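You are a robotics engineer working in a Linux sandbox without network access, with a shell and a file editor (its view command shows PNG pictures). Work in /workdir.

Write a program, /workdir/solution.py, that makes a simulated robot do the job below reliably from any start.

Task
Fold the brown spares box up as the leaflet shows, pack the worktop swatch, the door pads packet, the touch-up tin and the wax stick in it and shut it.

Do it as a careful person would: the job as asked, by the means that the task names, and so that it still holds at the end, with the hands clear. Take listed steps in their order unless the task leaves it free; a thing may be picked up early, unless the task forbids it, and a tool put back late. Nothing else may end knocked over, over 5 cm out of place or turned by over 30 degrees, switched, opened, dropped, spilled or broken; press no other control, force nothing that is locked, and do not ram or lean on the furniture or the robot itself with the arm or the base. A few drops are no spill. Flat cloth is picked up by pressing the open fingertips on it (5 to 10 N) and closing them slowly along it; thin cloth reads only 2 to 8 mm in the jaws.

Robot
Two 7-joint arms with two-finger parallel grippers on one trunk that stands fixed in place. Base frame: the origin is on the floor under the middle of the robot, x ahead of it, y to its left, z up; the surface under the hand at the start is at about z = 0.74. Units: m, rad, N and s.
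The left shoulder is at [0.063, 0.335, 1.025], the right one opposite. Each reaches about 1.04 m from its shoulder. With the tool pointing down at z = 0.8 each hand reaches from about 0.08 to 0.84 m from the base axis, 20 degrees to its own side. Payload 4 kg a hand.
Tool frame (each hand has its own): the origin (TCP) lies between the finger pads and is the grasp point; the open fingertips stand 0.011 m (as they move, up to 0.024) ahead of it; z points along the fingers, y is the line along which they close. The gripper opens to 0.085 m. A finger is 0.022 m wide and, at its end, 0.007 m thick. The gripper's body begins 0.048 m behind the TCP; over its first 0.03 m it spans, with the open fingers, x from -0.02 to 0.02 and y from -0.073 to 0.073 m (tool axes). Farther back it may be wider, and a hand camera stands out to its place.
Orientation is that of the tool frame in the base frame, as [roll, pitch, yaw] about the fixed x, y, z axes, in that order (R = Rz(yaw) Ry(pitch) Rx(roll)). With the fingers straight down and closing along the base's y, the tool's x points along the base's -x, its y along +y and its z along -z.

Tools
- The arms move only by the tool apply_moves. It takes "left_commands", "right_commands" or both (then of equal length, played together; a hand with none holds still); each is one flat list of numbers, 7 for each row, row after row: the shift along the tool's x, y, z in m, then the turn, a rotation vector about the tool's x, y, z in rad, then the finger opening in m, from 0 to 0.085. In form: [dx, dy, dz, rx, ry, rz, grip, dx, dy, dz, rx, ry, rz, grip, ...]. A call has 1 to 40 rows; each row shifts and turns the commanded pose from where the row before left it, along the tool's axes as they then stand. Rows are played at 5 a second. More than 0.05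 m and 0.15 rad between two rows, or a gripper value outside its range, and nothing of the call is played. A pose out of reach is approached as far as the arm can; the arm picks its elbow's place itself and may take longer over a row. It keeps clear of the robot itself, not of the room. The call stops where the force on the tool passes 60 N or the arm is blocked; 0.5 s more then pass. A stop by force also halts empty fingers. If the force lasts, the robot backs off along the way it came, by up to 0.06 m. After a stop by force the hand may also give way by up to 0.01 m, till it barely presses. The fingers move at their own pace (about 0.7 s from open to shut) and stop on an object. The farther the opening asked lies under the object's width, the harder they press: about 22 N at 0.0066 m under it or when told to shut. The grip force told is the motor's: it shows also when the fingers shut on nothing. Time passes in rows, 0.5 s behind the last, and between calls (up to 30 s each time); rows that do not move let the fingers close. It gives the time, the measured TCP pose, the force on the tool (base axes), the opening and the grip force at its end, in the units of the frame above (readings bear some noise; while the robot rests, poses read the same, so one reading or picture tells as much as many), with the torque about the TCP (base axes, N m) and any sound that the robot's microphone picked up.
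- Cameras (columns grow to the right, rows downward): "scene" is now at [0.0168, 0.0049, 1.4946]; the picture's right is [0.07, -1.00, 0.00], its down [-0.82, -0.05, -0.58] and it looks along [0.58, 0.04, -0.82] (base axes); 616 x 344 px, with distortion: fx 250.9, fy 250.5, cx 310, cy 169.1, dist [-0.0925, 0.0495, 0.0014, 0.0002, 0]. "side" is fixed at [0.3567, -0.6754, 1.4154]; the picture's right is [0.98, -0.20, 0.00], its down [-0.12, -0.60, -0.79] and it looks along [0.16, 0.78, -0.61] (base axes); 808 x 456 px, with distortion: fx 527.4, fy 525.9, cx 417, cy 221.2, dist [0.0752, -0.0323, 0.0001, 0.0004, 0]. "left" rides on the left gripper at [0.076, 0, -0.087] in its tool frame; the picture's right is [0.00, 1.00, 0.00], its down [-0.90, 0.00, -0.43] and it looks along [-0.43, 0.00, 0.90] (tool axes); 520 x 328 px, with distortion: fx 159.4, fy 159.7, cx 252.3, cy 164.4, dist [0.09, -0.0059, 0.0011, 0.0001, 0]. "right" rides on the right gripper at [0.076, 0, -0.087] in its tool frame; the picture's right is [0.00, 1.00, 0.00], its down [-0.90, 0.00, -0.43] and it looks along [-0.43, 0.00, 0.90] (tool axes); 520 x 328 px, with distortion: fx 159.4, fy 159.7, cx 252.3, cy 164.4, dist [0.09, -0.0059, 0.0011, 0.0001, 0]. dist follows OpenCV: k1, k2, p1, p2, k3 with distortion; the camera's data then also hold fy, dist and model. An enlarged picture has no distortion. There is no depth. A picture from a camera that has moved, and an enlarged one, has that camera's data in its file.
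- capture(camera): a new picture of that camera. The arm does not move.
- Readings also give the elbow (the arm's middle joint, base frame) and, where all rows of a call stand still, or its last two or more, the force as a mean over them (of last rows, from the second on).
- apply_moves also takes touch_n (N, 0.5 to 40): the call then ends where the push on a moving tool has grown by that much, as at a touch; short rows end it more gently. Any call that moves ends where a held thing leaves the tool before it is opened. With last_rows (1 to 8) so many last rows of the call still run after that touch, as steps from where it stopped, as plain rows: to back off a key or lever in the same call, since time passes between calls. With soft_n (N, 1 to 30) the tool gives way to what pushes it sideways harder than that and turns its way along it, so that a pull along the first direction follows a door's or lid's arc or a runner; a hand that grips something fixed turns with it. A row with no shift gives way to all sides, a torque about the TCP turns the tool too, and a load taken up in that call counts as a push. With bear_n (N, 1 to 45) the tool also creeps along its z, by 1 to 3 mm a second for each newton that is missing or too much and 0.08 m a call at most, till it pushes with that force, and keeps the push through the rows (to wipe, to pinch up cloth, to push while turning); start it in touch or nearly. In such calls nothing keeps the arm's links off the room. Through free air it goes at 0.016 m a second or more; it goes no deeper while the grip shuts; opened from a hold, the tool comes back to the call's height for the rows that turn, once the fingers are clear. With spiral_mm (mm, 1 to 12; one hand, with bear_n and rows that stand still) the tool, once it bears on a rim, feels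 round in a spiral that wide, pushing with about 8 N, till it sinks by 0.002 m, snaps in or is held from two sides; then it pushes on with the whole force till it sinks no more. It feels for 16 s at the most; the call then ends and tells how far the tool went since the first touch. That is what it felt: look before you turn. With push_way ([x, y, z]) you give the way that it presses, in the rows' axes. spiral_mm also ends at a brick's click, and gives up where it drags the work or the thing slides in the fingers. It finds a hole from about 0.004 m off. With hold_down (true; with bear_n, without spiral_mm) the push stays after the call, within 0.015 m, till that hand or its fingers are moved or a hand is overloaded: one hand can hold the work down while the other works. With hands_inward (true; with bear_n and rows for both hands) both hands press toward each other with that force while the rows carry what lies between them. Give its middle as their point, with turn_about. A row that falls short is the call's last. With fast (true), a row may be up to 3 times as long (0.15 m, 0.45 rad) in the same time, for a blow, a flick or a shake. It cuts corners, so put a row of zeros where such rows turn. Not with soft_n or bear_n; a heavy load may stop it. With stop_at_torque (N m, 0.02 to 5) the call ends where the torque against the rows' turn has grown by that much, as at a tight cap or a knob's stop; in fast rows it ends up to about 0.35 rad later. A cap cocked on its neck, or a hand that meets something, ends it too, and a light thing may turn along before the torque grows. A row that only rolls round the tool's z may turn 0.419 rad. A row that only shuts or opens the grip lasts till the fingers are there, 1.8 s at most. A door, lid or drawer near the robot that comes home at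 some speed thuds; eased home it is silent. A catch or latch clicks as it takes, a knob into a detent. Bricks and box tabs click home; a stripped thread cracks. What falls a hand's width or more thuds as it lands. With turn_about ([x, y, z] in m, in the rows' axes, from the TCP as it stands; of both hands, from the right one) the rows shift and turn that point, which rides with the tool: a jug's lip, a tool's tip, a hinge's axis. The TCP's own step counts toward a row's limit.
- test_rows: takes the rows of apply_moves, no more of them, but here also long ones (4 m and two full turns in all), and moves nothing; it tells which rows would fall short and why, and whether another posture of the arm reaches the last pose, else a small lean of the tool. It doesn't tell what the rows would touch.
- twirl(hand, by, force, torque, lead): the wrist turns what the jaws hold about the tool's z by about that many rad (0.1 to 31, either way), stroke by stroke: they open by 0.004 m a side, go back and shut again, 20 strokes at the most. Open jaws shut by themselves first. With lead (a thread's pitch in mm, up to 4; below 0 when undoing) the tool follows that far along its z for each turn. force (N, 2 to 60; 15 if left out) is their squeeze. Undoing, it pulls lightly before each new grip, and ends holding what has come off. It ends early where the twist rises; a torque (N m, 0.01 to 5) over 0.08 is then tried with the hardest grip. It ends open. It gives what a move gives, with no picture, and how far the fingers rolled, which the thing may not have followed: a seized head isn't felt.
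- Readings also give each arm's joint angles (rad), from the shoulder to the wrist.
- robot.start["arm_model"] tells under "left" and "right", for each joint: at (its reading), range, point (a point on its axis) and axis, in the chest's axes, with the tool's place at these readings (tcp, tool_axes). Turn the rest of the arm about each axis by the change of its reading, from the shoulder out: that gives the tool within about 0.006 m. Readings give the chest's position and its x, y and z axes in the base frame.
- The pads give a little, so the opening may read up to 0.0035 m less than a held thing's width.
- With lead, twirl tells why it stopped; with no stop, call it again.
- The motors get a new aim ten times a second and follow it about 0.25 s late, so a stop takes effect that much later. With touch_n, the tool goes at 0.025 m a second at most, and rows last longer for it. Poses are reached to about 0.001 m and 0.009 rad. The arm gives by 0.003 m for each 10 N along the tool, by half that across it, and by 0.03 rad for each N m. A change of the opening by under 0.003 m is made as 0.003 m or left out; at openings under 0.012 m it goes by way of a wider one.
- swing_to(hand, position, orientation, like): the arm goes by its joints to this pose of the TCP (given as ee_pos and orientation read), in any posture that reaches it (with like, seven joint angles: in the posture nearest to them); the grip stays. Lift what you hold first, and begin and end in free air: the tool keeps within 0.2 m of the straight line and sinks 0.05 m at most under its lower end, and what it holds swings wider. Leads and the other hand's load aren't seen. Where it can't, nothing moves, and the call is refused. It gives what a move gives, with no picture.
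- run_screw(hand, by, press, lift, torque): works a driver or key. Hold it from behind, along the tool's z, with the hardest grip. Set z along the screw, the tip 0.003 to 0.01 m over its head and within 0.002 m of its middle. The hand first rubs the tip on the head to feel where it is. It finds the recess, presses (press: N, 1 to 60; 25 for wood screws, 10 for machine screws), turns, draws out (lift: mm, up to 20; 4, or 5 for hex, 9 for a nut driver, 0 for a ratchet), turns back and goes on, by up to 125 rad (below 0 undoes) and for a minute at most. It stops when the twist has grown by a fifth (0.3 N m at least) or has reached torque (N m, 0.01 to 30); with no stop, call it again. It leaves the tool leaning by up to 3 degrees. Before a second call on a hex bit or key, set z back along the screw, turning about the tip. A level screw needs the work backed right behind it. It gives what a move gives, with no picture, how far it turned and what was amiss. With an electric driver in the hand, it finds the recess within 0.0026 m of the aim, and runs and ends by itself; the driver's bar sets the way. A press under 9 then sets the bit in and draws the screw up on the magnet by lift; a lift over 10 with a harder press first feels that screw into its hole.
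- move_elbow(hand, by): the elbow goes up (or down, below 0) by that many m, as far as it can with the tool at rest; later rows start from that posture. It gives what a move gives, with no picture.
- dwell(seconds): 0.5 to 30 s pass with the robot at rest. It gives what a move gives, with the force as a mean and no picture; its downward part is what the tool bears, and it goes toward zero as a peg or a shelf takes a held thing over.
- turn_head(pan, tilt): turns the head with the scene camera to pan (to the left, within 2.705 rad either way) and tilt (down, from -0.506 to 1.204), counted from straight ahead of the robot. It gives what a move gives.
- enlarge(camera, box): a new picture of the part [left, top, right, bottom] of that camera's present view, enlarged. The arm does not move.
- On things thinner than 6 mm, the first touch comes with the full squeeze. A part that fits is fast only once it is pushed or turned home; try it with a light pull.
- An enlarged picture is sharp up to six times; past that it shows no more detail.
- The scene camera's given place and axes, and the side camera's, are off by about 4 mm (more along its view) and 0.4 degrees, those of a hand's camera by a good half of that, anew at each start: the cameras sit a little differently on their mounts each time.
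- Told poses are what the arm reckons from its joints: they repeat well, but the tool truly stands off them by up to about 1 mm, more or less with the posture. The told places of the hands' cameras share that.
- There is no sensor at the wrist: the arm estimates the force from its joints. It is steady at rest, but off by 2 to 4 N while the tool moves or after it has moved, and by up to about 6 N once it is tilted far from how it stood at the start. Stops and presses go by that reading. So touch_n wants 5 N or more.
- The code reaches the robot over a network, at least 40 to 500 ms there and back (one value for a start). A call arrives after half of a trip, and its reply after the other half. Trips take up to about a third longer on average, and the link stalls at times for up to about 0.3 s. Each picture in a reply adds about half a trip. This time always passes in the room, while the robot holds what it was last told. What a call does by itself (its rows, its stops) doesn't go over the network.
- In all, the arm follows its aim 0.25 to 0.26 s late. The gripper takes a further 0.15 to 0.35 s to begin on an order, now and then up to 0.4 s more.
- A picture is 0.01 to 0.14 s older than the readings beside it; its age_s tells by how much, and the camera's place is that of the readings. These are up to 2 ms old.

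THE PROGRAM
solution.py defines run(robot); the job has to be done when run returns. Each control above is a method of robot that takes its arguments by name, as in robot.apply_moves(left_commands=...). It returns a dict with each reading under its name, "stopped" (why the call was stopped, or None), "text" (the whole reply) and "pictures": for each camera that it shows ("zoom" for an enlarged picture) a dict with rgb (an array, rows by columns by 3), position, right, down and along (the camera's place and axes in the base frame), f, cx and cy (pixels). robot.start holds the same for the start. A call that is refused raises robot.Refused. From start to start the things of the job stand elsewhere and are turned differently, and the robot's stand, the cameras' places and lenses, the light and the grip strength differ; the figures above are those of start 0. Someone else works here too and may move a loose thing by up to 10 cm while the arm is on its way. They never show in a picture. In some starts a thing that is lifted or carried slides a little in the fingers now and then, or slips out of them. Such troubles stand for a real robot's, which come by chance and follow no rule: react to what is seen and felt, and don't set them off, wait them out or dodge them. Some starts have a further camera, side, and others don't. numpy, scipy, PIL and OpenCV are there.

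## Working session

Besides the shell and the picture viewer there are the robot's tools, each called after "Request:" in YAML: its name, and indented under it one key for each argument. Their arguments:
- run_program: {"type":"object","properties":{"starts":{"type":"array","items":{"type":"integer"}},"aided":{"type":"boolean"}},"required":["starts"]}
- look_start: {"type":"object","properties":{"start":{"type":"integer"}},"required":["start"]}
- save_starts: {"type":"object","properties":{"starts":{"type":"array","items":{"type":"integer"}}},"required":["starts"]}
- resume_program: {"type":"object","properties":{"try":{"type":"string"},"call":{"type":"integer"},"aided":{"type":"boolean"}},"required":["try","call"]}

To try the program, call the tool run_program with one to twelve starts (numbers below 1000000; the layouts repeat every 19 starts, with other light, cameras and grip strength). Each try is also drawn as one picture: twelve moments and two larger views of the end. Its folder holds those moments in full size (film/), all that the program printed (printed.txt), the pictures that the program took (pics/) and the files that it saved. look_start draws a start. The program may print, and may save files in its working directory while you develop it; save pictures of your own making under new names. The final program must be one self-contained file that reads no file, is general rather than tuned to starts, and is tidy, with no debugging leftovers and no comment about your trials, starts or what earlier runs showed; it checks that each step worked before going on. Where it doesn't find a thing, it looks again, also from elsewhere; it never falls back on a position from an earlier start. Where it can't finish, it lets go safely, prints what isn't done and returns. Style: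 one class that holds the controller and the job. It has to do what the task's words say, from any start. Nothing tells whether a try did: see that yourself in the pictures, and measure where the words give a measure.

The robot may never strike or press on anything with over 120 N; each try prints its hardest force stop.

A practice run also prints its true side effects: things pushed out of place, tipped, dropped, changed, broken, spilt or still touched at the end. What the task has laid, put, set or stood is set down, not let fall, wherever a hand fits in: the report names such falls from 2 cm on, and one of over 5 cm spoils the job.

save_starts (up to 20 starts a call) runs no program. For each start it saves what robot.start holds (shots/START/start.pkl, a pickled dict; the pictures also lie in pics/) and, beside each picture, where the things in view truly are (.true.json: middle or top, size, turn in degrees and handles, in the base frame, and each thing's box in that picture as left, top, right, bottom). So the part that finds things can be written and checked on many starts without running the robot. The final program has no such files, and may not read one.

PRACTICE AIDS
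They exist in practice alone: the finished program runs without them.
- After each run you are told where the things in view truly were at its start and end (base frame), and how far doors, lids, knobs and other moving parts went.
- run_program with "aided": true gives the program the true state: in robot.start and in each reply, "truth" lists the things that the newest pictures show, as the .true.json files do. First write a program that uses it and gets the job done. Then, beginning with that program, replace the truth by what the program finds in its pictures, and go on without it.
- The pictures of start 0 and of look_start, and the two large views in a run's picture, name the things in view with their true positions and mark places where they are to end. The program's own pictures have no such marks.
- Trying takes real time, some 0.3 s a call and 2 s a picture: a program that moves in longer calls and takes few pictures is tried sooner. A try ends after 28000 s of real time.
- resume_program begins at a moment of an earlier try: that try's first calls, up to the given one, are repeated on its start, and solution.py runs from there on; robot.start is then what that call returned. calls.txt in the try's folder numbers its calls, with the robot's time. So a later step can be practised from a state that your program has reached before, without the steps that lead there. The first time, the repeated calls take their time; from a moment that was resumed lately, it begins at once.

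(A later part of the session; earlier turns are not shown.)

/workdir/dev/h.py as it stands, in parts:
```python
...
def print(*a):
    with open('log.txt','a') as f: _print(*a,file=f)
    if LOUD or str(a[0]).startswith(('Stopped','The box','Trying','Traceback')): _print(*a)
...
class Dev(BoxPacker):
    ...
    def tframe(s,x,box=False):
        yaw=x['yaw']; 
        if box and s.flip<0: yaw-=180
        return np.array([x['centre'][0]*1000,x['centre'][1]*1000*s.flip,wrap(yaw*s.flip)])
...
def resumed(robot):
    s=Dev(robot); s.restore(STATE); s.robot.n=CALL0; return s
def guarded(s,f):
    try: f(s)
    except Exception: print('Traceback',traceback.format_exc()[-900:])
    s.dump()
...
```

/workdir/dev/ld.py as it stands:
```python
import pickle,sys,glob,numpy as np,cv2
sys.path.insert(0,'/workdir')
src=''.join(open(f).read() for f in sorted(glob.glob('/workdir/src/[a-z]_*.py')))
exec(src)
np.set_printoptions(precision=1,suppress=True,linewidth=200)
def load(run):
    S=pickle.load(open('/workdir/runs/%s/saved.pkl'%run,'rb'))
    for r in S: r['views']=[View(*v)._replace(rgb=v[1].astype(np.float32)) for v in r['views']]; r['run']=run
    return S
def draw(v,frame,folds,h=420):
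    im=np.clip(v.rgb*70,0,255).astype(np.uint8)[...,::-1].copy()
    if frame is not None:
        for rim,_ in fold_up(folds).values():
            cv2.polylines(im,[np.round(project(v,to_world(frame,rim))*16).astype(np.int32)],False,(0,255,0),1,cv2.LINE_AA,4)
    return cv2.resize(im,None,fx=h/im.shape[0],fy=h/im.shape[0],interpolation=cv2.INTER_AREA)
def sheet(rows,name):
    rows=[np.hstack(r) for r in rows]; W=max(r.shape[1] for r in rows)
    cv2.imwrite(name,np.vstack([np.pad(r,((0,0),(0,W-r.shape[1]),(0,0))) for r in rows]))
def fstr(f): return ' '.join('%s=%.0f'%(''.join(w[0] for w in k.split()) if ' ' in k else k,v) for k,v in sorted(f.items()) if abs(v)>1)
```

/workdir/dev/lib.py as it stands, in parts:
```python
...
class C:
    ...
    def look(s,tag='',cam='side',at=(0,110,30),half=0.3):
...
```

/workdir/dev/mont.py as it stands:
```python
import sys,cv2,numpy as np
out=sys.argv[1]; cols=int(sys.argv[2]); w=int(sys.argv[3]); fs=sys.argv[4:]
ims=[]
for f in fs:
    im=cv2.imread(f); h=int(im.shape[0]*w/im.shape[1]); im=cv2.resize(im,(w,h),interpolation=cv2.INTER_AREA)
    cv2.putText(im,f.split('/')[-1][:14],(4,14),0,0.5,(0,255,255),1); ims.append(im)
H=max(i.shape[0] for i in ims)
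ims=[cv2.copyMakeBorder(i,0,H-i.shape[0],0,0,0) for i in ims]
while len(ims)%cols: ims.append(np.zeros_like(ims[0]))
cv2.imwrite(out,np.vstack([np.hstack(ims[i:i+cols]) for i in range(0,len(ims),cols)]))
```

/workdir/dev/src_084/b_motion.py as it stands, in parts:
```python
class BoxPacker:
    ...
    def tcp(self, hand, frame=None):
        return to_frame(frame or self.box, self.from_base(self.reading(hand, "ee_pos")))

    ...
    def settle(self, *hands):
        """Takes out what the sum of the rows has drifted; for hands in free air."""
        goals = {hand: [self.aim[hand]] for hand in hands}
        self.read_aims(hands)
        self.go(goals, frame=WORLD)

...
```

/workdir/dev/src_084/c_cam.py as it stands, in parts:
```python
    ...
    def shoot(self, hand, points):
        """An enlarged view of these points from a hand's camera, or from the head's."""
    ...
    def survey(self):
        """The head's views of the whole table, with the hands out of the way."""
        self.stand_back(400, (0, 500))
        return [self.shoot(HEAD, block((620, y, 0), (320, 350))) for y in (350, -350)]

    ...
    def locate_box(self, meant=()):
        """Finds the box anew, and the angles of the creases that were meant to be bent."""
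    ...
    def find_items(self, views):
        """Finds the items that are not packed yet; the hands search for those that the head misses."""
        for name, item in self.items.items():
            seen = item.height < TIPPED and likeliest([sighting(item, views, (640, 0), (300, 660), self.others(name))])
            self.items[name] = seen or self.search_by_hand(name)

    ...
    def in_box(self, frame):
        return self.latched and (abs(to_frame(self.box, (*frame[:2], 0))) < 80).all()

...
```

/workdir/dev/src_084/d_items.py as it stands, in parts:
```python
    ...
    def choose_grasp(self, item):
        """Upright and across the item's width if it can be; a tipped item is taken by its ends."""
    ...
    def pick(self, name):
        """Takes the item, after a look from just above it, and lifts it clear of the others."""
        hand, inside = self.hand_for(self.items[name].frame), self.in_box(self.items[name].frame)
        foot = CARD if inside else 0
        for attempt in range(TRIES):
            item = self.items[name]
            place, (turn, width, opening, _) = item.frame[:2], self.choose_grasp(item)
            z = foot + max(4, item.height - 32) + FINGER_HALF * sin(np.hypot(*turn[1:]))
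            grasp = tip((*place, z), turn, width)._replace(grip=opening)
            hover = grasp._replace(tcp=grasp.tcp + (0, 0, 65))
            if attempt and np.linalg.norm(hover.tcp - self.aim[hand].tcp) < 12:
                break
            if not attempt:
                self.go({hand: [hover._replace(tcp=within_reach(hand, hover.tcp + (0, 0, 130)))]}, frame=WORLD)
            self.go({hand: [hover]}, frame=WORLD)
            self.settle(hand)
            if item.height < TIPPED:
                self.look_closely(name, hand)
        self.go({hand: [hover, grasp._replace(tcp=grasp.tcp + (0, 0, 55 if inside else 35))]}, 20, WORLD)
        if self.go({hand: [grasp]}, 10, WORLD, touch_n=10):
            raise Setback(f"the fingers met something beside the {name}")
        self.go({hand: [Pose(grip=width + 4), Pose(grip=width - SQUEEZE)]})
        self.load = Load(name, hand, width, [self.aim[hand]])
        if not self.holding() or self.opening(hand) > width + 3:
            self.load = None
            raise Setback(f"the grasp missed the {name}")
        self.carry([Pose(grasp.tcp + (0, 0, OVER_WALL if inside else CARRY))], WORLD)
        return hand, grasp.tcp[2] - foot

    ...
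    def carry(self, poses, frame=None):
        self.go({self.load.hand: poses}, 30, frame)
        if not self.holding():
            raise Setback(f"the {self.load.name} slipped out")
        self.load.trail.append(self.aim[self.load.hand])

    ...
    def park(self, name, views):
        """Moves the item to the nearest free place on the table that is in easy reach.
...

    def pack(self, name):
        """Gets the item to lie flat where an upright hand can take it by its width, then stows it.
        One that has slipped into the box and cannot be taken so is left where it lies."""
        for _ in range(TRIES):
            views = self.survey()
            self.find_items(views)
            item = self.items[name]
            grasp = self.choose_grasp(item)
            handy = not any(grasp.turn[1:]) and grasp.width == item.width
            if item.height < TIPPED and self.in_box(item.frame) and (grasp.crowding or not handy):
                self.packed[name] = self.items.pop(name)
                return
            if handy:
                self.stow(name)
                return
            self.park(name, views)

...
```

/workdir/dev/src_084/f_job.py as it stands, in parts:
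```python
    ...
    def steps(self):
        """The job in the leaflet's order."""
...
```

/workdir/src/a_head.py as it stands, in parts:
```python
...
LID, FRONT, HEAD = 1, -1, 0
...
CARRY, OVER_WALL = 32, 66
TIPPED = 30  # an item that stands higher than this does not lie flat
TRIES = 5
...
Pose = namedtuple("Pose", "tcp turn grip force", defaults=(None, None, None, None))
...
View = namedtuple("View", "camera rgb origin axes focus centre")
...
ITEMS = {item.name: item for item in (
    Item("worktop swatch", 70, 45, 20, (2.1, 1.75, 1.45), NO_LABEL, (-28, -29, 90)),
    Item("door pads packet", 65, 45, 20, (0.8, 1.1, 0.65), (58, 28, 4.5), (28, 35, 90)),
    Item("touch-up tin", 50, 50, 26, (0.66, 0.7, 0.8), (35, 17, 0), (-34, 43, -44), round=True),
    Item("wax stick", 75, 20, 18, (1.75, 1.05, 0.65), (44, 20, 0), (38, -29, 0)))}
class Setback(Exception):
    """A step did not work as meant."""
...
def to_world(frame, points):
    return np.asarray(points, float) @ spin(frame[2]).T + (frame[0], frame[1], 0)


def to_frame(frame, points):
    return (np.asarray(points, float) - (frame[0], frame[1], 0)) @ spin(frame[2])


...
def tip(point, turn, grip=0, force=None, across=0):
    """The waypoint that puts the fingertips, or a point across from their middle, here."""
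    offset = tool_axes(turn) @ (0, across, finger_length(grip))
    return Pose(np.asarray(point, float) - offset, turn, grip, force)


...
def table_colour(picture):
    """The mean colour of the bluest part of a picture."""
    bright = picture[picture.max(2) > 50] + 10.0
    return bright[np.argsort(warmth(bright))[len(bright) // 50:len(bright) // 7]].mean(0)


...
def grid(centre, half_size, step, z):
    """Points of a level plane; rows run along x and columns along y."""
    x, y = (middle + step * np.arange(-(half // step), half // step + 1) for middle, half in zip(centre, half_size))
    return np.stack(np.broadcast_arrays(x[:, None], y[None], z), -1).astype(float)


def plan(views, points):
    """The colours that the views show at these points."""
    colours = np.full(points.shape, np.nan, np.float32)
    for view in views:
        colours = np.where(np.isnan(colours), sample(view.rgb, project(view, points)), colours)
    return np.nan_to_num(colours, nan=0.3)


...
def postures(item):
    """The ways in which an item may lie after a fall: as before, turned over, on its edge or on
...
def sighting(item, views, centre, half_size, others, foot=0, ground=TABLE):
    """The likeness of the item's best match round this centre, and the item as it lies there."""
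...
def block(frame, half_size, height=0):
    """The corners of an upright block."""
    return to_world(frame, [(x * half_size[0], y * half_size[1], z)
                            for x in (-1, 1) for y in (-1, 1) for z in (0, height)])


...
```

View /tmp/m2.png

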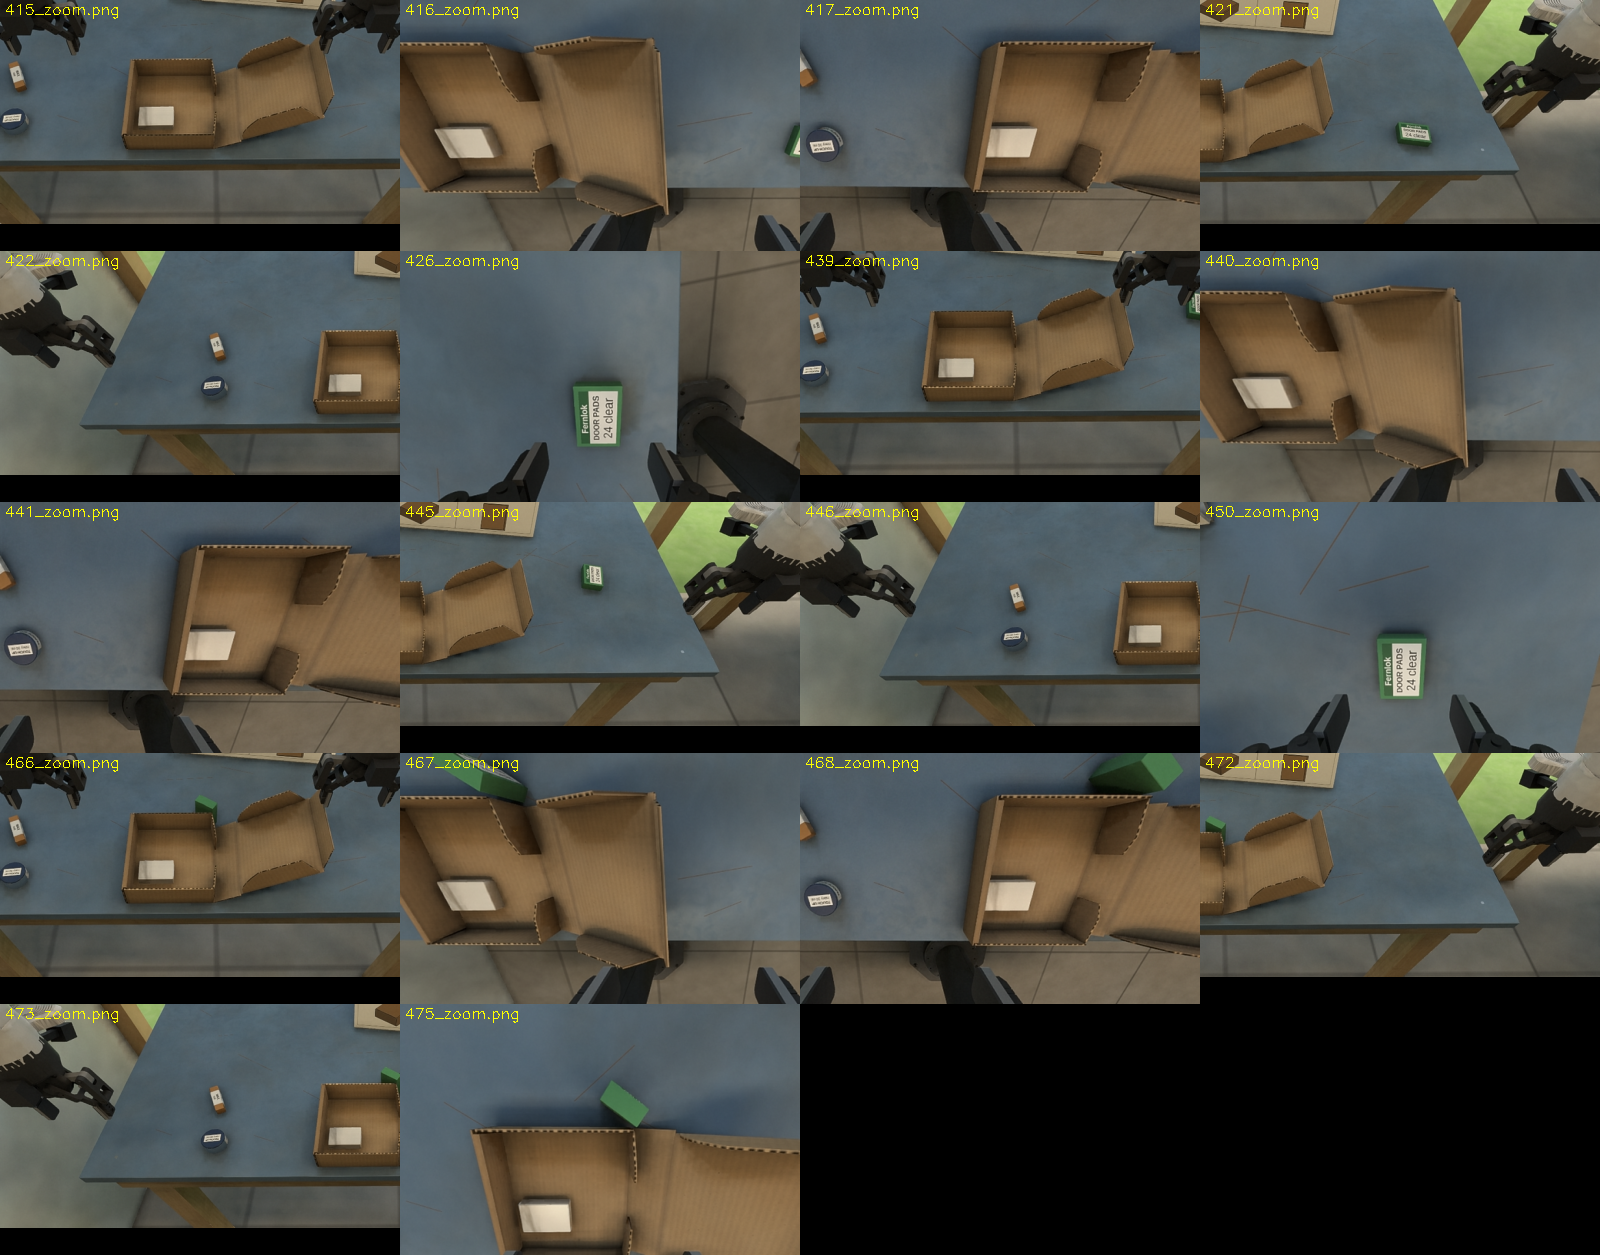

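```bash
cd /workdir; cat > dev/t13.py <<'E'
exec(open('dev/ld.py').read())
import json,os
def rd(f): return cv2.imread(f)[...,::-1]
def view(run,n,cam,flip):
    fs=sorted(glob.glob('runs/%s/pics/*_%s.png'%(run,cam))); tc=table_colour(rd(fs[1]))
    f='runs/%s/pics/%03d_zoom.png'%(run,n); j=json.load(open(f[:-3]+'json')); M=np.diag([1.,flip,1])
    rgb=(cv2.GaussianBlur(rd(f).astype(np.float32),(0,0),0.7)+10)/tc
    return View(cam,rgb.astype(np.float32),M@j['position']*1000-(0,0,740),np.array([j['right'],j['down'],j['along']])@M,j['f'],(j['cx'],j['cy']))
if __name__=='__main__':
    v=view('086_start2016',475,'right',-1); print(v.origin)
    for it in postures(ITEMS['door pads packet']):
        s,seen=sighting(it,[v],(632,10),(140,140),[]); print(it.length,it.width,it.height,round(s,2),seen.frame)
    P=plan([v],grid((632,10),(70,70),0.4,65)); cv2.imwrite('/tmp/a.png',np.clip(P*90,0,255).astype(np.uint8)[...,::-1])
    print(P[175,175],P[300,175],P[175,60],P[175,300])
E
python dev/t13.py; for r in 086_start2014 086_start2018; do ls runs/$r/pics | grep zoom.png | awk -F_ '$1<70{printf "%s ",$1}'; echo; done
A=$(ls runs/086_start2014/pics/*zoom.png | sed -n 5,12p); B=$(ls runs/086_start2018/pics/*zoom.png | sed -n 5,12p);  python dev/mont.py /tmp/m2.png 4 400 $A $B
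```

```text
[628.2 -12.1 306.5]
65 45 20 0.17 [ 564.4 -102.6   10. ]
65 45 20 0.34 [640.2  13.  120. ]
65 20 45 0.48 [636.6   6.2 120. ]
45 20 65 0.6 [633.4   8.6 120. ]
[0.7 1.  0.6] [0.8 0.8 0.8] [0.6 0.6 0.7] [0.7 0.8 0.8]
012 013 014 015 020 021 026 042 043 048 064 065 
012 013 014 015 020 021 026 038 039 040 045 046 051 067 068 
```

View /tmp/m2.png

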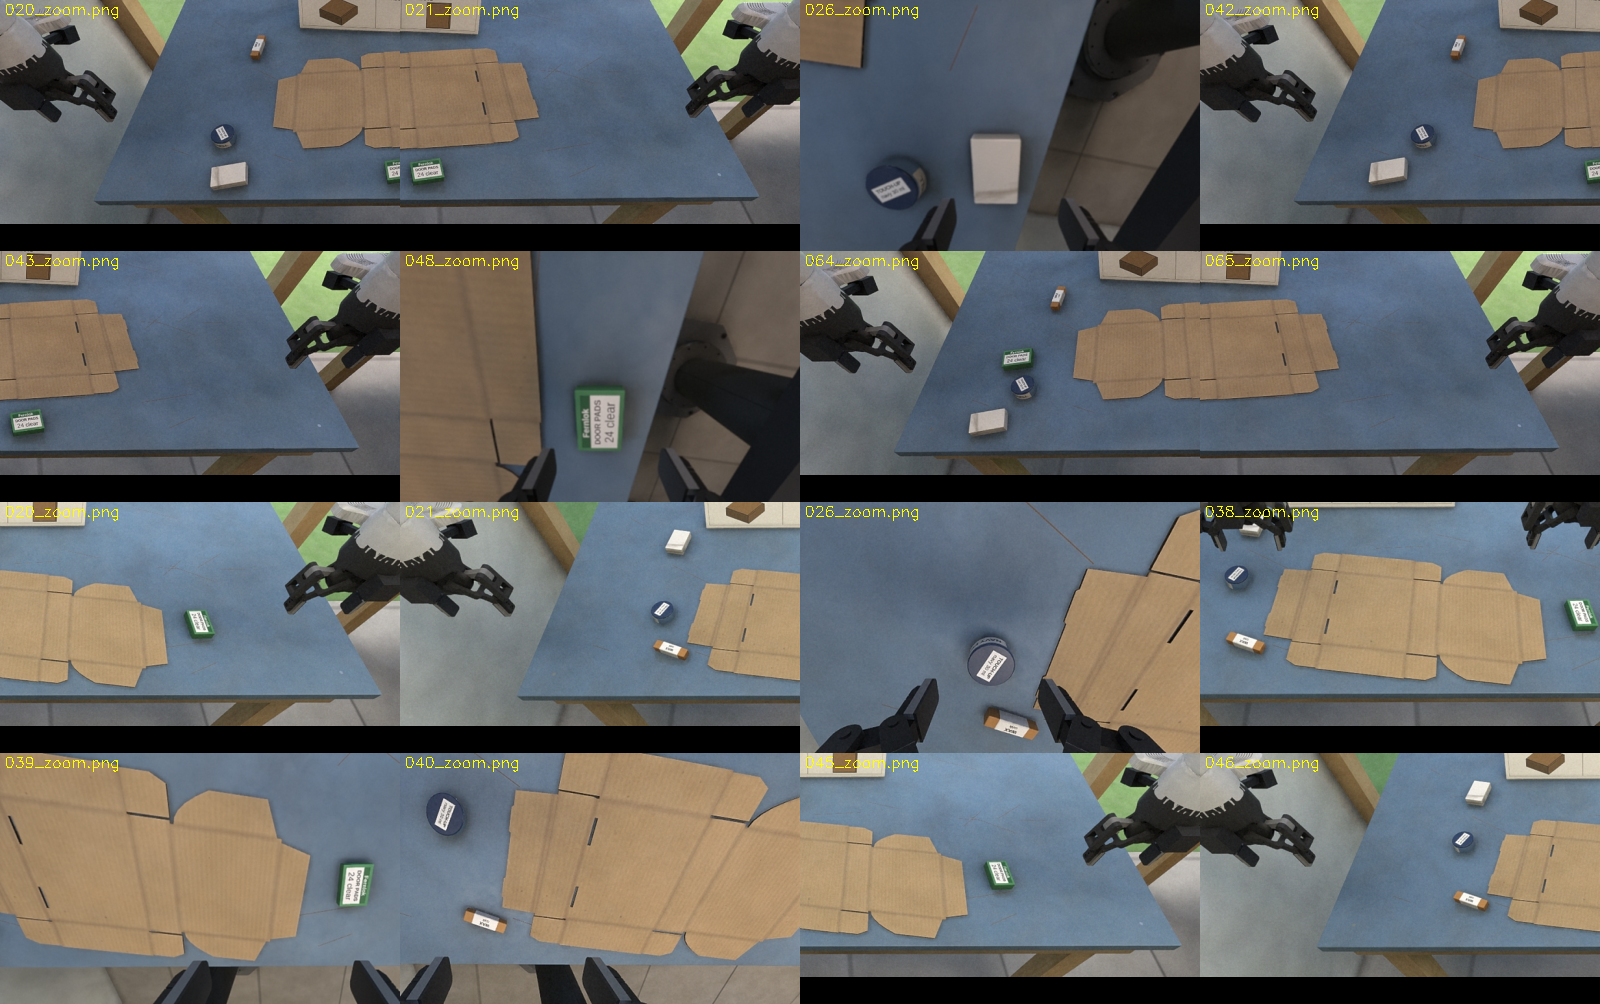

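```bash
cd /workdir
cat dev/h.py; cat dev/rs.sh; cat dev/x12.py; cat dev/l.sh dev/s.sh; ls runs/*/states.pkl
```

```text
# ---- development harness
import pickle, time, traceback
np.set_printoptions(precision=1,suppress=True,linewidth=200)
_print=print
def print(*a):
    with open('log.txt','a') as f: _print(*a,file=f)
    if LOUD or str(a[0]).startswith(('Stopped','The box','Trying','Traceback')): _print(*a)
LOUD=0
SHORT={'lid flap':'flap','lid':'lid','back wall':'back','front wall':'front','wall top':'top','inner wall':'inner'}
class Spy:
    def __init__(s,robot): s.r=robot; s.T={}; s.fresh={}; s.start=robot.start; s.Refused=robot.Refused; s.n=0; s.note(robot.start)
    def note(s,r):
        for x in r.get('truth') or []: s.T[x['name']]=s.fresh[x['name']]=x
    def __getattr__(s,k):
        f=getattr(s.r,k)
        def call(**a):
            r=f(**a); s.n+=1; s.note(r)
            if 'left_ft_force' in r:
                with open('forces.txt','a') as o: _print(s.n,k[:5],'%.0f'%r['time_s'],*[np.array(r[h+'_ft_force']).round().astype(int) for h in('left','right')],*[np.degrees(r[h+'_joint angles']).round().astype(int) for h in('left','right')],file=o)
            if k in('apply_moves','swing_to'):
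                ex=[l for l in r['text'].split('\n') if l and not l.startswith(('time_s','left_','right_','chest','head')) and 'stops so far' not in l and 'joints allow' not in l]
                if ex and (s.loud or 'held thing' not in r['text']): print('   !%d'%s.n,' | '.join(ex)[:400])
            return r
        return call
    loud=0
class Dev(BoxPacker):
    def __init__(s,robot):
        BoxPacker.__init__(s,Spy(robot)); s.saved=[]
    def tframe(s,x,box=False):
        yaw=x['yaw']; 
        if box and s.flip<0: yaw-=180
        return np.array([x['centre'][0]*1000,x['centre'][1]*1000*s.flip,wrap(yaw*s.flip)])
    def tbox(s):
        x=s.robot.T.get('brown spares box'); return None if x is None else s.tframe(x,True)
    def tfolds(s,T=None):
        o={}
        for k,x in (s.robot.fresh if T is None else T).items():
            if 'now' in x:
                n=k[17:]; a,c=('far','near') if s.flip<0 else ('near','far')
                o[SHORT.get(n) or n.replace('left',a).replace('right',c).replace('lid wing','wing')]=x['now']
        return o
    def say(s,*a): print('#%d t%.0f'%(s.robot.n,s.reply['time_s']),*a)
    def show(s,tag,*hands):
        s.say(tag,*['|%s %s e%s F%s w%.0f'%('LF'[h<0],s.tcp(h),s.tcp(h)-to_frame(s.box,s.aim[h].tcp),s.push(h),s.opening(h)) for h in hands or HANDS])
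    def fstr(s,f): return ' '.join('%s=%.0f'%(''.join(w[0] for w in k.split()) if ' ' in k else k,v) for k,v in sorted(f.items()) if abs(v)>1)
    def peek(s,tag='',cam=0):
        s.robot.fresh={}; s.shoot(cam,block((*to_world(s.box,(0,60,0))[:2],s.box[2]),(200,330),70))
        s.say('  peek',tag,None if s.tbox() is None else s.tbox()-s.box,s.fstr(s.tfolds()))
    def box_views(s,azimuth=0):
        s.robot.fresh={}; v=BoxPacker.box_views(s,azimuth)
        s.saved.append(dict(views=[tuple(w._replace(rgb=w.rgb.astype(np.float16))) for w in v],box=s.box,folds=dict(s.folds),true=s.tfolds(s.robot.T),fresh=s.tfolds(),tbox=s.tbox(),n=s.robot.n)); return v
    def locate_box(s,c=()):
        BoxPacker.locate_box(s,c); t=s.tfolds()
        s.say('box',s.box,*(() if s.tbox() is None else ('err',s.box-s.tbox())),' '.join('%s=%.0f%s'%(''.join(w[0] for w in k.split()) if ' ' in k else k,s.folds[k],'/%.0f'%t[k] if k in t else '') for k in c))
        s.keep(); s.say('    q',*[np.degrees(s.reading(h,'joint angles')).round().astype(int).tolist() for h in HANDS])
    def see_through(s,step):
        s.say('==',step.what); BoxPacker.see_through(s,step)
    def pack(s,name):
        BoxPacker.pack(s,name); f=s.packed[name].frame; s.say('  packed at',to_frame(s.box,(*f[:2],0))[:2],'%.0f'%f[2])
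    def keep(s):
        st={k:getattr(s,k) for k in ('flip','box','errors','station','folds','items','packed','latched','clicks')}
        st['items'],st['packed']=({k:tuple(v) for k,v in d.items()} for d in (s.items,s.packed))
        st['lenses']={k:{**v,'rgb':np.zeros(v['rgb'].shape[:2]+(0,))} for k,v in s.lenses.items()}
        s.states=getattr(s,'states',{}); s.states[s.robot.n]=pickle.dumps(st)
    def restore(s,blob):
        for k,v in pickle.loads(blob).items(): setattr(s,k,v)
        s.items,s.packed=({k:Item(*v) if isinstance(v,tuple) else ITEMS[k]._replace(frame=v) for k,v in d.items()} for d in (s.items,s.packed))
        s.aim={}; s.read_aims()
    def find_items(s,views):
        BoxPacker.find_items(s,views)
        s.say('items',*['%s h%d%s %s%s'%(k[:4],v.height,'L'*any(v.label),v.frame,(v.frame-s.tframe(s.robot.T[k]))[:2] if k in s.robot.T else '') for k,v in s.items.items()])
    def dump(s):
        pickle.dump(s.saved,open('saved.pkl','wb')); pickle.dump(FINE,open('fine.pkl','wb')); pickle.dump(getattr(s,'states',{}),open('states.pkl','wb'))
def resumed(robot):
    s=Dev(robot); s.restore(STATE); s.robot.n=CALL0; return s
def guarded(s,f):
    try: f(s)
    except Exception: print('Traceback',traceback.format_exc()[-900:])
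    s.dump()
def steps(s,first,last=None):
    L=list(s.steps()); i=[k for k,x in enumerate(L) if first in x.what][0]; j=[k for k,x in enumerate(L) if last in x.what][0] if last else len(L)
    for x in L[i:j+1]: s.see_through(x)
def trace(s,hands=(),peek=None):
    """print after every waypoint"""
    g=s.go
    def go(ways,step=40,frame=None,**o):
        if step>5: r=g(ways,step,frame,**o); s.show('go',*hands); return r
        for i in range(max(map(len,ways.values()))):
            r=g({h:[w[min(i,len(w)-1)]] for h,w in ways.items()},step,frame,**o); s.show(' %d'%i,*hands)
            if peek is not None: s.peek('',peek)
        return r
    s.go=go
    return g
def watch(s,hands=(),peek=None,below=5.1):
    g=s.go
    def go(ways,step=40,frame=None,**o):
        r=g(ways,step,frame,**o)
        if step<below:
            s.show('go',*(hands or ways))
            if peek is not None: s.peek('',peek)
        return r
    s.go=go
_mi=match_item
FINE=[]
def match_item(*a):
    r=_mi(*a)
    if a[5]<1:
        if len(a[1])==1 and (not FINE or FINE[-1]['id']!=a[1][0].rgb.sum()): FINE.append(dict(id=a[1][0].rgb.sum(),item=tuple(a[0]),view=tuple(a[1][0]._replace(rgb=a[1][0].rgb.astype(np.float16))),foot=a[6],others=[tuple(o) for o in a[8]],r=r))
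        if len(a[1])==1 and r[0]>.5 or len(a[1])>1 and r[0]<0.8: print('      match',a[0].name[:4],'h%d%s'%(a[0].height,'L'*any(a[0].label)),a[1][0].camera[0],'f%d'%a[6],'s%d'%(100*r[0]),r[1])
    return r
#!/bin/bash
# rs.sh RUN CALL exp : build solution.py with the state saved at that call
cd /workdir; dev/mk.sh $3
python - $1 $2 <<'P'
import pickle,sys,base64
S=pickle.load(open('runs/%s/states.pkl'%sys.argv[1],'rb')); n=int(sys.argv[2]); k=max(k for k in S if k<=n)
print('state of call',k,'of',sorted(S))
open('solution.py','a').write('\nimport base64\nSTATE=base64.b64decode(%r)\nCALL0=%d\n'%(base64.b64encode(S[k]),n))
P
LOUD=0
DROP={"tou":-12,"wor":-15,"wax":-8}
def job(s):
    g=s.go; pics=[]
    def pic():
        v=s.shoot(HEAD,block((*to_world(s.box,(0,-20,0))[:2],0),(170,170),60)); pics.append(cv2.resize(np.clip(v.rgb*90,0,255).astype(np.uint8)[...,::-1],(400,300)))
        p=pics+[pics[0]*0]*(-len(pics)%3); cv2.imwrite('sheet.png',np.vstack([np.hstack(p[i:i+3]) for i in range(0,len(p),3)]))
    def go(ways,*a,**k):
        if s.load and s.load.name[:3] in DROP and len(ways[s.load.hand])==3 and ways[s.load.hand][0].tcp is not None:
            h=s.load.hand; w=ways[h]; at=DROP.pop(s.load.name[:3]); a0,b0=np.array(w[0].tcp),np.array(w[1].tcp)
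            ts=np.linspace(0,1,101); P=a0+ts[:,None]*(b0-a0); t=ts[np.argmin(abs((abs(P[:,:2])-(91.6,86.6)).max(1)-at))]
            t0=s.aim[h].turn-(s.box[2],0,0)
            g({h:[w[0],Pose(a0+t*(b0-a0),t0+t*(np.array(w[1].turn)-t0))]},30); g({h:[Pose(grip=s.load.width+12)]*4}); s.say('drop at',s.tcp(h))
            raise Setback('test drop')
        return g(ways,*a,**k)
    s.go=go
    fi=s.find_items
    def find_items(v):
        pic(); fi(v)
    s.find_items=find_items
    steps(s,'pack the door','pack the wax'); s.survey(); pic()
def run(robot): guarded(resumed(robot),job)
#!/bin/bash
sed -e 's/\.[0-9]* / /g' -e 's/\.[0-9]*\]/]/g' -e 's/  */ /g' -e 's/\[ /[/g' runs/$1*/log.txt | grep -v -e ' q ' -e '^ File' -e '^ ~' | sed -n "${2:-1},${3:-70}p" | cut -c1-${4:-170}
#!/bin/bash
# s.sh RUN : only the troubles
for r in runs/$1*; do echo "== $r"; grep -v -e 'match' -e ' == ' -e 'packed at' $r/log.txt | grep -e '!' -e Trying -e Stopped -e Error -e 'The box' -e 'back=9' | cut -c1-${2:-170}; grep ' == ' $r/log.txt | wc -l; done
runs/049_start1900/states.pkl
runs/049_start1907/states.pkl
runs/050_start1907/states.pkl
runs/051_start1907/states.pkl
runs/052_start1907/states.pkl
runs/053_start1907/states.pkl
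runs/054_start1900/states.pkl
runs/054_start1907/states.pkl
runs/055_start1900/states.pkl
runs/056_start1900/states.pkl
runs/057_start1900/states.pkl
runs/057_start1907/states.pkl
runs/058_start1900/states.pkl
runs/058_start1907/states.pkl
runs/059_start1907/states.pkl
runs/060_start1907/states.pkl
runs/062_start1900/states.pkl
runs/063_start1900/states.pkl
runs/064_start1901/states.pkl
runs/064_start1902/states.pkl
runs/064_start1903/states.pkl
runs/064_start1904/states.pkl
runs/065_start1902/states.pkl
runs/066_start1902/states.pkl
runs/067_start1904/states.pkl
runs/068_start1905/states.pkl
runs/068_start1906/states.pkl
runs/068_start1908/states.pkl
runs/068_start1909/states.pkl
runs/068_start1910/states.pkl
runs/068_start1912/states.pkl
runs/069_start1905/states.pkl
runs/070_start1905/states.pkl
runs/071_start1905/states.pkl
runs/072_start1905/states.pkl
runs/072_start1906/states.pkl
runs/072_start1911/states.pkl
runs/072_start1913/states.pkl
runs/072_start1914/states.pkl
runs/073_start1913/states.pkl
runs/074_start1913/states.pkl
runs/075_start1915/states.pkl
runs/075_start1916/states.pkl
runs/075_start1917/states.pkl
runs/075_start1918/states.pkl
runs/076_start1916/states.pkl
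runs/077_start1916/states.pkl
runs/078_start1916/states.pkl
runs/079_start1916/states.pkl
runs/080_start1916/states.pkl
runs/081_start1916/states.pkl
runs/083_start1916/states.pkl
```

```bash
cd /workdir; A=$(ls runs/086_start2014/pics/*zoom.png | sed -n 13,20p); python dev/mont.py /tmp/m2.png 4 380 $A; for r in 086_start2015 086_start2019; do grep -c . runs/$r/calls.txt; done
```

```text
503
482
```

View /tmp/m2.png

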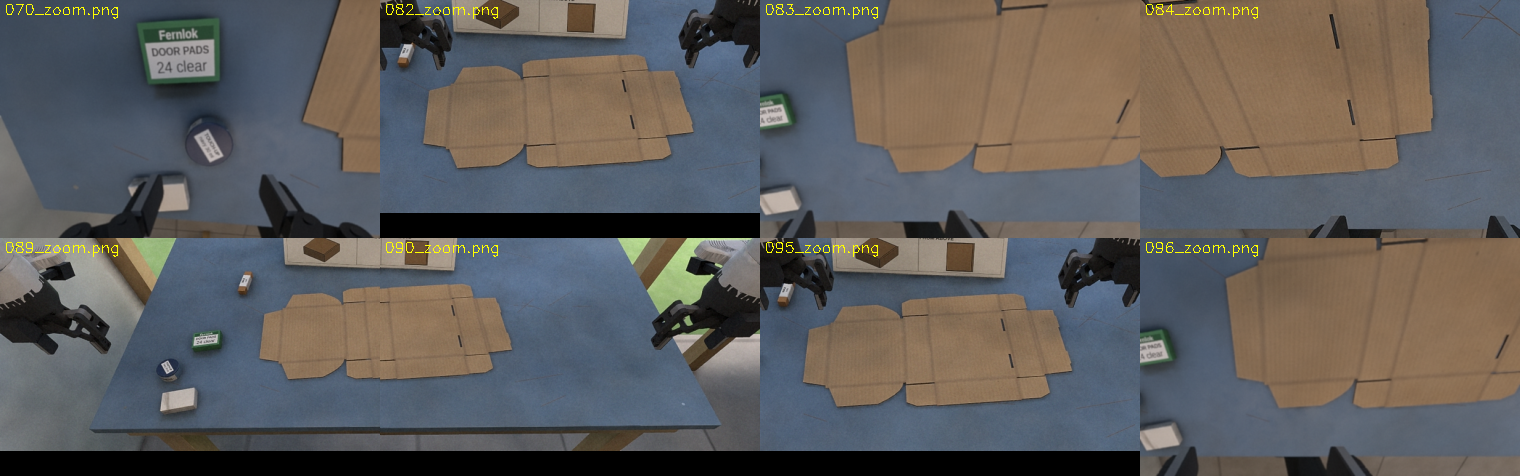

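```bash
cd /workdir; python - <<'E'
p='src/d_items.py'; s=open(p).read()
a=s.index('    def pack(self, name):'); b=s.index('        self.settle(hand)\n        goal = to_world(self.box, (*berth, 0))')
s=s[:a]+'''    def draw_box(self, shift):
        """Takes the open box by its near side and slides it over the table."""
        def on_side(z, grip):
            return tip((-91.6, 10, z), (-90, 0, 0), grip)

        self.locate_box()
        self.go({FRONT: [on_side(110, 30), on_side(70, 30)]})
        self.settle(FRONT)
        if self.go({FRONT: [on_side(40, 30)]}, 10, touch_n=10):
            raise Setback("the fingers met something beside the near side")
        self.go({FRONT: [on_side(40, 0)] * 4})
        self.box = self.box + shift
        self.packed = {name: item._replace(frame=item.frame + shift) for name, item in self.packed.items()}
        self.go({FRONT: [on_side(40, 0)]}, 8)
        self.go({FRONT: [on_side(40, 30)] * 4 + [on_side(110, 30)]}, 20)
        self.locate_box()

    def make_room(self):
        """Draws the box back from an item that has come down by its far or front wall, so that the
        item stands free. With none there, the box goes back to its station."""
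        goal = self.station
        for item in self.items.values():
            x, y, _ = to_frame(self.station, (*item.frame[:2], 0))
            if 55 < max(x, -y) < 155 and y < 150:
                goal = self.station + ((-60, 0, 0) if x > -y else (0, 70, 0))
        shift = (goal - self.box) * (1, 1, 0)
        if np.linalg.norm(shift) > 35:
            self.draw_box(shift)

    def pack(self, name):
        """Gets the item to lie flat where an upright hand can take it by its width, then stows it.
        One that has slipped into the box and cannot be taken so is left where it lies."""
        for _ in range(TRIES):
            self.make_room()
            if name in self.packed:
                return
            views = self.survey()
            self.find_items(views)
            item = self.items[name]
            grasp = self.choose_grasp(item)
            handy = not any(grasp.turn[1:]) and grasp.width == item.width
            if item.height < TIPPED and self.in_box(item.frame) and (grasp.crowding or not handy):
                self.packed[name] = self.items.pop(name)
            elif handy:
                self.stow(name)
            else:
                self.park(name, views)

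    def stow(self, name):
        """Carries the item low round the raised lid, lifts it over the wall and sets it in its berth."""
        hand, z = self.pick(name)
        item, (x, y, _) = self.items[name], self.tcp(hand)
        *berth, azimuth = item.berth
        turn = (hand * azimuth if azimuth == 90 else azimuth, 0, 0)
        lane = [(max(x, 165), y), (165, 170), (150, 50)] if y > 130 else [(x * 0.3, -150)] if y < -150 else []
        for point in lane:
            self.carry([Pose((*point, z + CARRY), turn if point is lane[-1] else (0, 0, 0))])
        self.carry([Pose((*self.tcp(hand)[:2], z + OVER_WALL)), Pose((*berth, z + OVER_WALL), turn),
                    Pose((*berth, z + 42))])
'''+s[b:]
open(p,'w').write(s)
E
cat > dev/drops.py <<'E'
LOUD=0
def job(s):
    g=s.go; pics=[]
    def pic(tag):
        v=s.shoot(HEAD,block((*to_world(s.station,(20,-30,0))[:2],0),(170,190),60)); im=cv2.resize(np.clip(v.rgb*90,0,255).astype(np.uint8)[...,::-1],(330,230))
        cv2.putText(im,'%d %s'%(s.robot.n,tag),(4,14),0,0.5,(0,255,255),1); pics.append(im)
        p=pics+[pics[0]*0]*(-len(pics)%4); cv2.imwrite('sheet.png',np.vstack([np.hstack(p[i:i+4]) for i in range(0,len(p),4)]))
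    st=dict(fresh=0)
    def go(ways,*a,**k):
        if s.load and DROP.get(s.load.name[:3]) and len(ways[s.load.hand])==3 and ways[s.load.hand][0].tcp is not None:
            h=s.load.hand; w=ways[h]; at=DROP[s.load.name[:3]].pop(0); a0,b0=np.array(w[0].tcp),np.array(w[1].tcp)
            ts=np.linspace(0,1,101); P=a0+ts[:,None]*(b0-a0); t=ts[np.argmin(abs((abs(P[:,:2])-(91.6,84)).max(1)-at))]
            t0=s.aim[h].turn-(s.box[2],0,0)
            g({h:[w[0],Pose(a0+t*(b0-a0),t0+t*(np.array(w[1].turn)-t0))]},30); g({h:[Pose(grip=s.load.width+12)]*4}); s.say('drop',at,'at',s.tcp(h))
            st['fresh']='%s %d'%(s.load.name[:3],at)
            raise Setback('test drop')
        return g(ways,*a,**k)
    s.go=go
    bv=s.box_views
    def box_views(az=0):
        v=bv(az)
        if st['fresh']:
            pic(st['fresh']); st['fresh']=0
            s.say('   truth',*['%s %s z%.0f'%(k[:3],to_frame(s.box,(*s.tframe(x)[:2],0))[:2],x['centre'][2]*1000-740) for k,x in s.robot.fresh.items() if k in ITEMS and k not in s.packed and abs(s.tframe(x)[1]-s.box[1])<220])
        return v
    s.box_views=box_views
    db=s.draw_box
    def draw_box(shift):
        s.say('draw',shift); db(shift)
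        if np.linalg.norm((s.box-s.station)[:2])>35: pic('drawn')
    s.draw_box=draw_box
    try: steps(s,'pack the worktop','pack the wax'); s.survey(); pic('packed'); steps(s,'shut')
    finally: s.survey(); pic('end')
def run(robot): guarded(resumed(robot),job)
E
(echo 'DROP={"wor":[12],"doo":[10],"tou":[8],"wax":[8]}'; cat dev/drops.py) > dev/x14.py; dev/rs.sh 075_start1916 289 x14
```

```text
state of call 289 of [24, 34, 52, 77, 101, 113, 125, 137, 149, 201, 225, 249, 272, 289, 319, 347, 375, 405, 428]
```

Request:
resume_program:
  try: "runs/075_start1916"
  call: 289
  aided: true

```text
start 1916: the program ran to its end; ended at 1297 s after 447 calls; force stops 0; side effects: none; picture: runs/087_start1916/film.png
truly, at the start (base frame, m): brown spares box middle [0.543, 0.092, 0.741], turned -159.0 degrees; worktop swatch middle [0.57, 0.36, 0.75], turned 15.0 degrees; brown spares box inside top [0.543, 0.09, 0.743], turned -159.0 degrees; door pads packet middle [0.644, -0.406, 0.75], turned 126.0 degrees; touch-up tin middle [0.453, 0.357, 0.753], turned 178.0 degrees; wax stick middle [0.585, 0.482, 0.749], turned -127.0 degrees; brown spares box right side middle [0.431, 0.049, 0.741], turned to 0.0 degrees (shut 90.0, open 0.0); brown spares box right back ear middle [0.472, -0.056, 0.741], turned to 0.0 degrees (shut 90.0, open 0.0); brown spares box right front ear middle [0.391, 0.154, 0.741], turned to -0.0 degrees (shut 90.0, open 0.0); brown spares box right lid wing middle [0.522, -0.159, 0.741], turned to 0.0 degrees (shut 90.0, open 0.0); brown spares box inner wall middle [0.48, 0.256, 0.741], turned to -0.0 degrees (shut 90.0, open 0.0); brown spares box back wall middle [0.583, -0.015, 0.741], turned to -0.0 degrees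 (shut 90.0, open 0.0); brown spares box wall top middle [0.491, 0.227, 0.741], turned to -0.0 degrees (shut 90.0, open 0.0); brown spares box left front ear middle [0.613, 0.239, 0.741], turned to -0.0 degrees (shut 90.0, open 0.0); brown spares box front wall middle [0.502, 0.198, 0.741], turned to -0.0 degrees (shut 90.0, open 0.0); brown spares box lid middle [0.622, -0.117, 0.741], turned to 0.0 degrees (shut 90.0, open 0.0)
truly, at the end (base frame, m): brown spares box middle [0.464, 0.072, 0.741], turned 179.0 degrees; worktop swatch middle [0.436, 0.098, 0.753], turned 88.0 degrees; brown spares box inside top [0.463, 0.071, 0.743], turned 179.0 degrees; door pads packet middle [0.491, 0.035, 0.753], turned 89.0 degrees; touch-up tin middle [0.443, 0.383, 0.753], turned 147.0 degrees; wax stick middle [0.585, 0.482, 0.749], turned -127.0 degrees; brown spares box lid flap middle [0.46, -0.218, 0.854], turned to 51.1 degrees (shut 90.0, open 0.0); brown spares box wall top middle [0.464, 0.156, 0.797], turned to 82.7 degrees (shut 90.0, open 0.0); brown spares box right lid wing middle [0.377, -0.132, 0.818], turned to 96.9 degrees (shut 90.0, open 0.0); brown spares box right front ear middle [0.402, 0.156, 0.769], turned to 89.6 degrees (shut 90.0, open 0.0); brown spares box front wall middle [0.464, 0.159, 0.769], turned to 89.5 degrees (shut 90.0, open 0.0); brown spares box lid middle [0.461, -0.139, 0.798], turned to 1.3 degrees (shut 90.0, open 0.0); brown spares box inner wall middle [0.464, 0.152, 0.77], turned to 96.5 degrees (shut 90.0, open 0.0); brown spares box left front ear middle [0.527, 0.155, 0.77], turned to 89.7 degrees (shut 90.0, open 0.0); brown spares box left lid wing middle [0.545, -0.134, 0.818], turned to 97.9 degrees (shut 90.0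, open 0.0)
truly, parts that move: brown spares box right side turns from 90 (shut) to 0 (open) degrees: 0 at the start, 0 to 150.6 on the way, 89.4 at the end; brown spares box right back ear turns from 90 (shut) to 0 (open) degrees: 0 at the start, -42.9 to 159.8 on the way, 82.6 at the end; brown spares box right front ear turns from 90 (shut) to 0 (open) degrees: -0 at the start, -43 to 159.6 on the way, 89.6 at the end; brown spares box right lid wing turns from 90 (shut) to 0 (open) degrees: 0 at the start, 0 to 169.1 on the way, 96.9 at the end; brown spares box inner wall turns from 90 (shut) to 0 (open) degrees: -0 at the start, -0 to 124.7 on the way, 96.5 at the end; brown spares box back wall turns from 90 (shut) to 0 (open) degrees: -0 at the start, -0.1 to 68 on the way, 23.5 at the end; brown spares box wall top turns from 90 (shut) to 0 (open) degrees: -0 at the start, -0 to 88.4 on the way, 82.7 at the end; brown spares box left front ear turns from 90 (shut) to 0 (open) degrees: -0 at the start, -41.9 to 161.3 on the way, 89.7 at the end
Trying to pack the worktop swatch: test drop.
Trying to pack the door pads packet: test drop.
Trying to pack the touch-up tin: test drop.
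Trying to pack the touch-up tin: a pose was out of reach.
Trying to pack the touch-up tin: the fingers met something beside the touch-up tin.
Trying to pack the touch-up tin: the grasp missed the touch-up tin.
Trying to pack the touch-up tin: a pose was out of reach.
Traceback Traceback (most recent call last):
  File "solution.py", line 1411, in guarded
    try: f(s)
         ~^^^
  File "solution.py", line 1477, in job
    try: steps(s,'pack the worktop','pack the wax'); s.survey(); pic('packed'); steps(s,'shut')
         ~~~~~^^^^^^^^^^^^^^^^^^^^^^^^^^^^^^^^^^^^^
  File "solution.py", line 1416, in steps
    for x in L[i:j+1]: s.see_through(x)
                       ~~~~~~~~~~~~~^^^
  File "solution.py", line 1391, in see_through
    s.say('==',step.what); BoxPacker.see_through(s,step)
                           ~~~~~~~~~~~~~~~~~~~~~^^^^^^^^
  File "solution.py", line 1298, in see_through
    raise Setback(f"{TRIES} tries to {step.what} failed")
<run_path>.Setback: 5 tries to pack the touch-up tin failed
```

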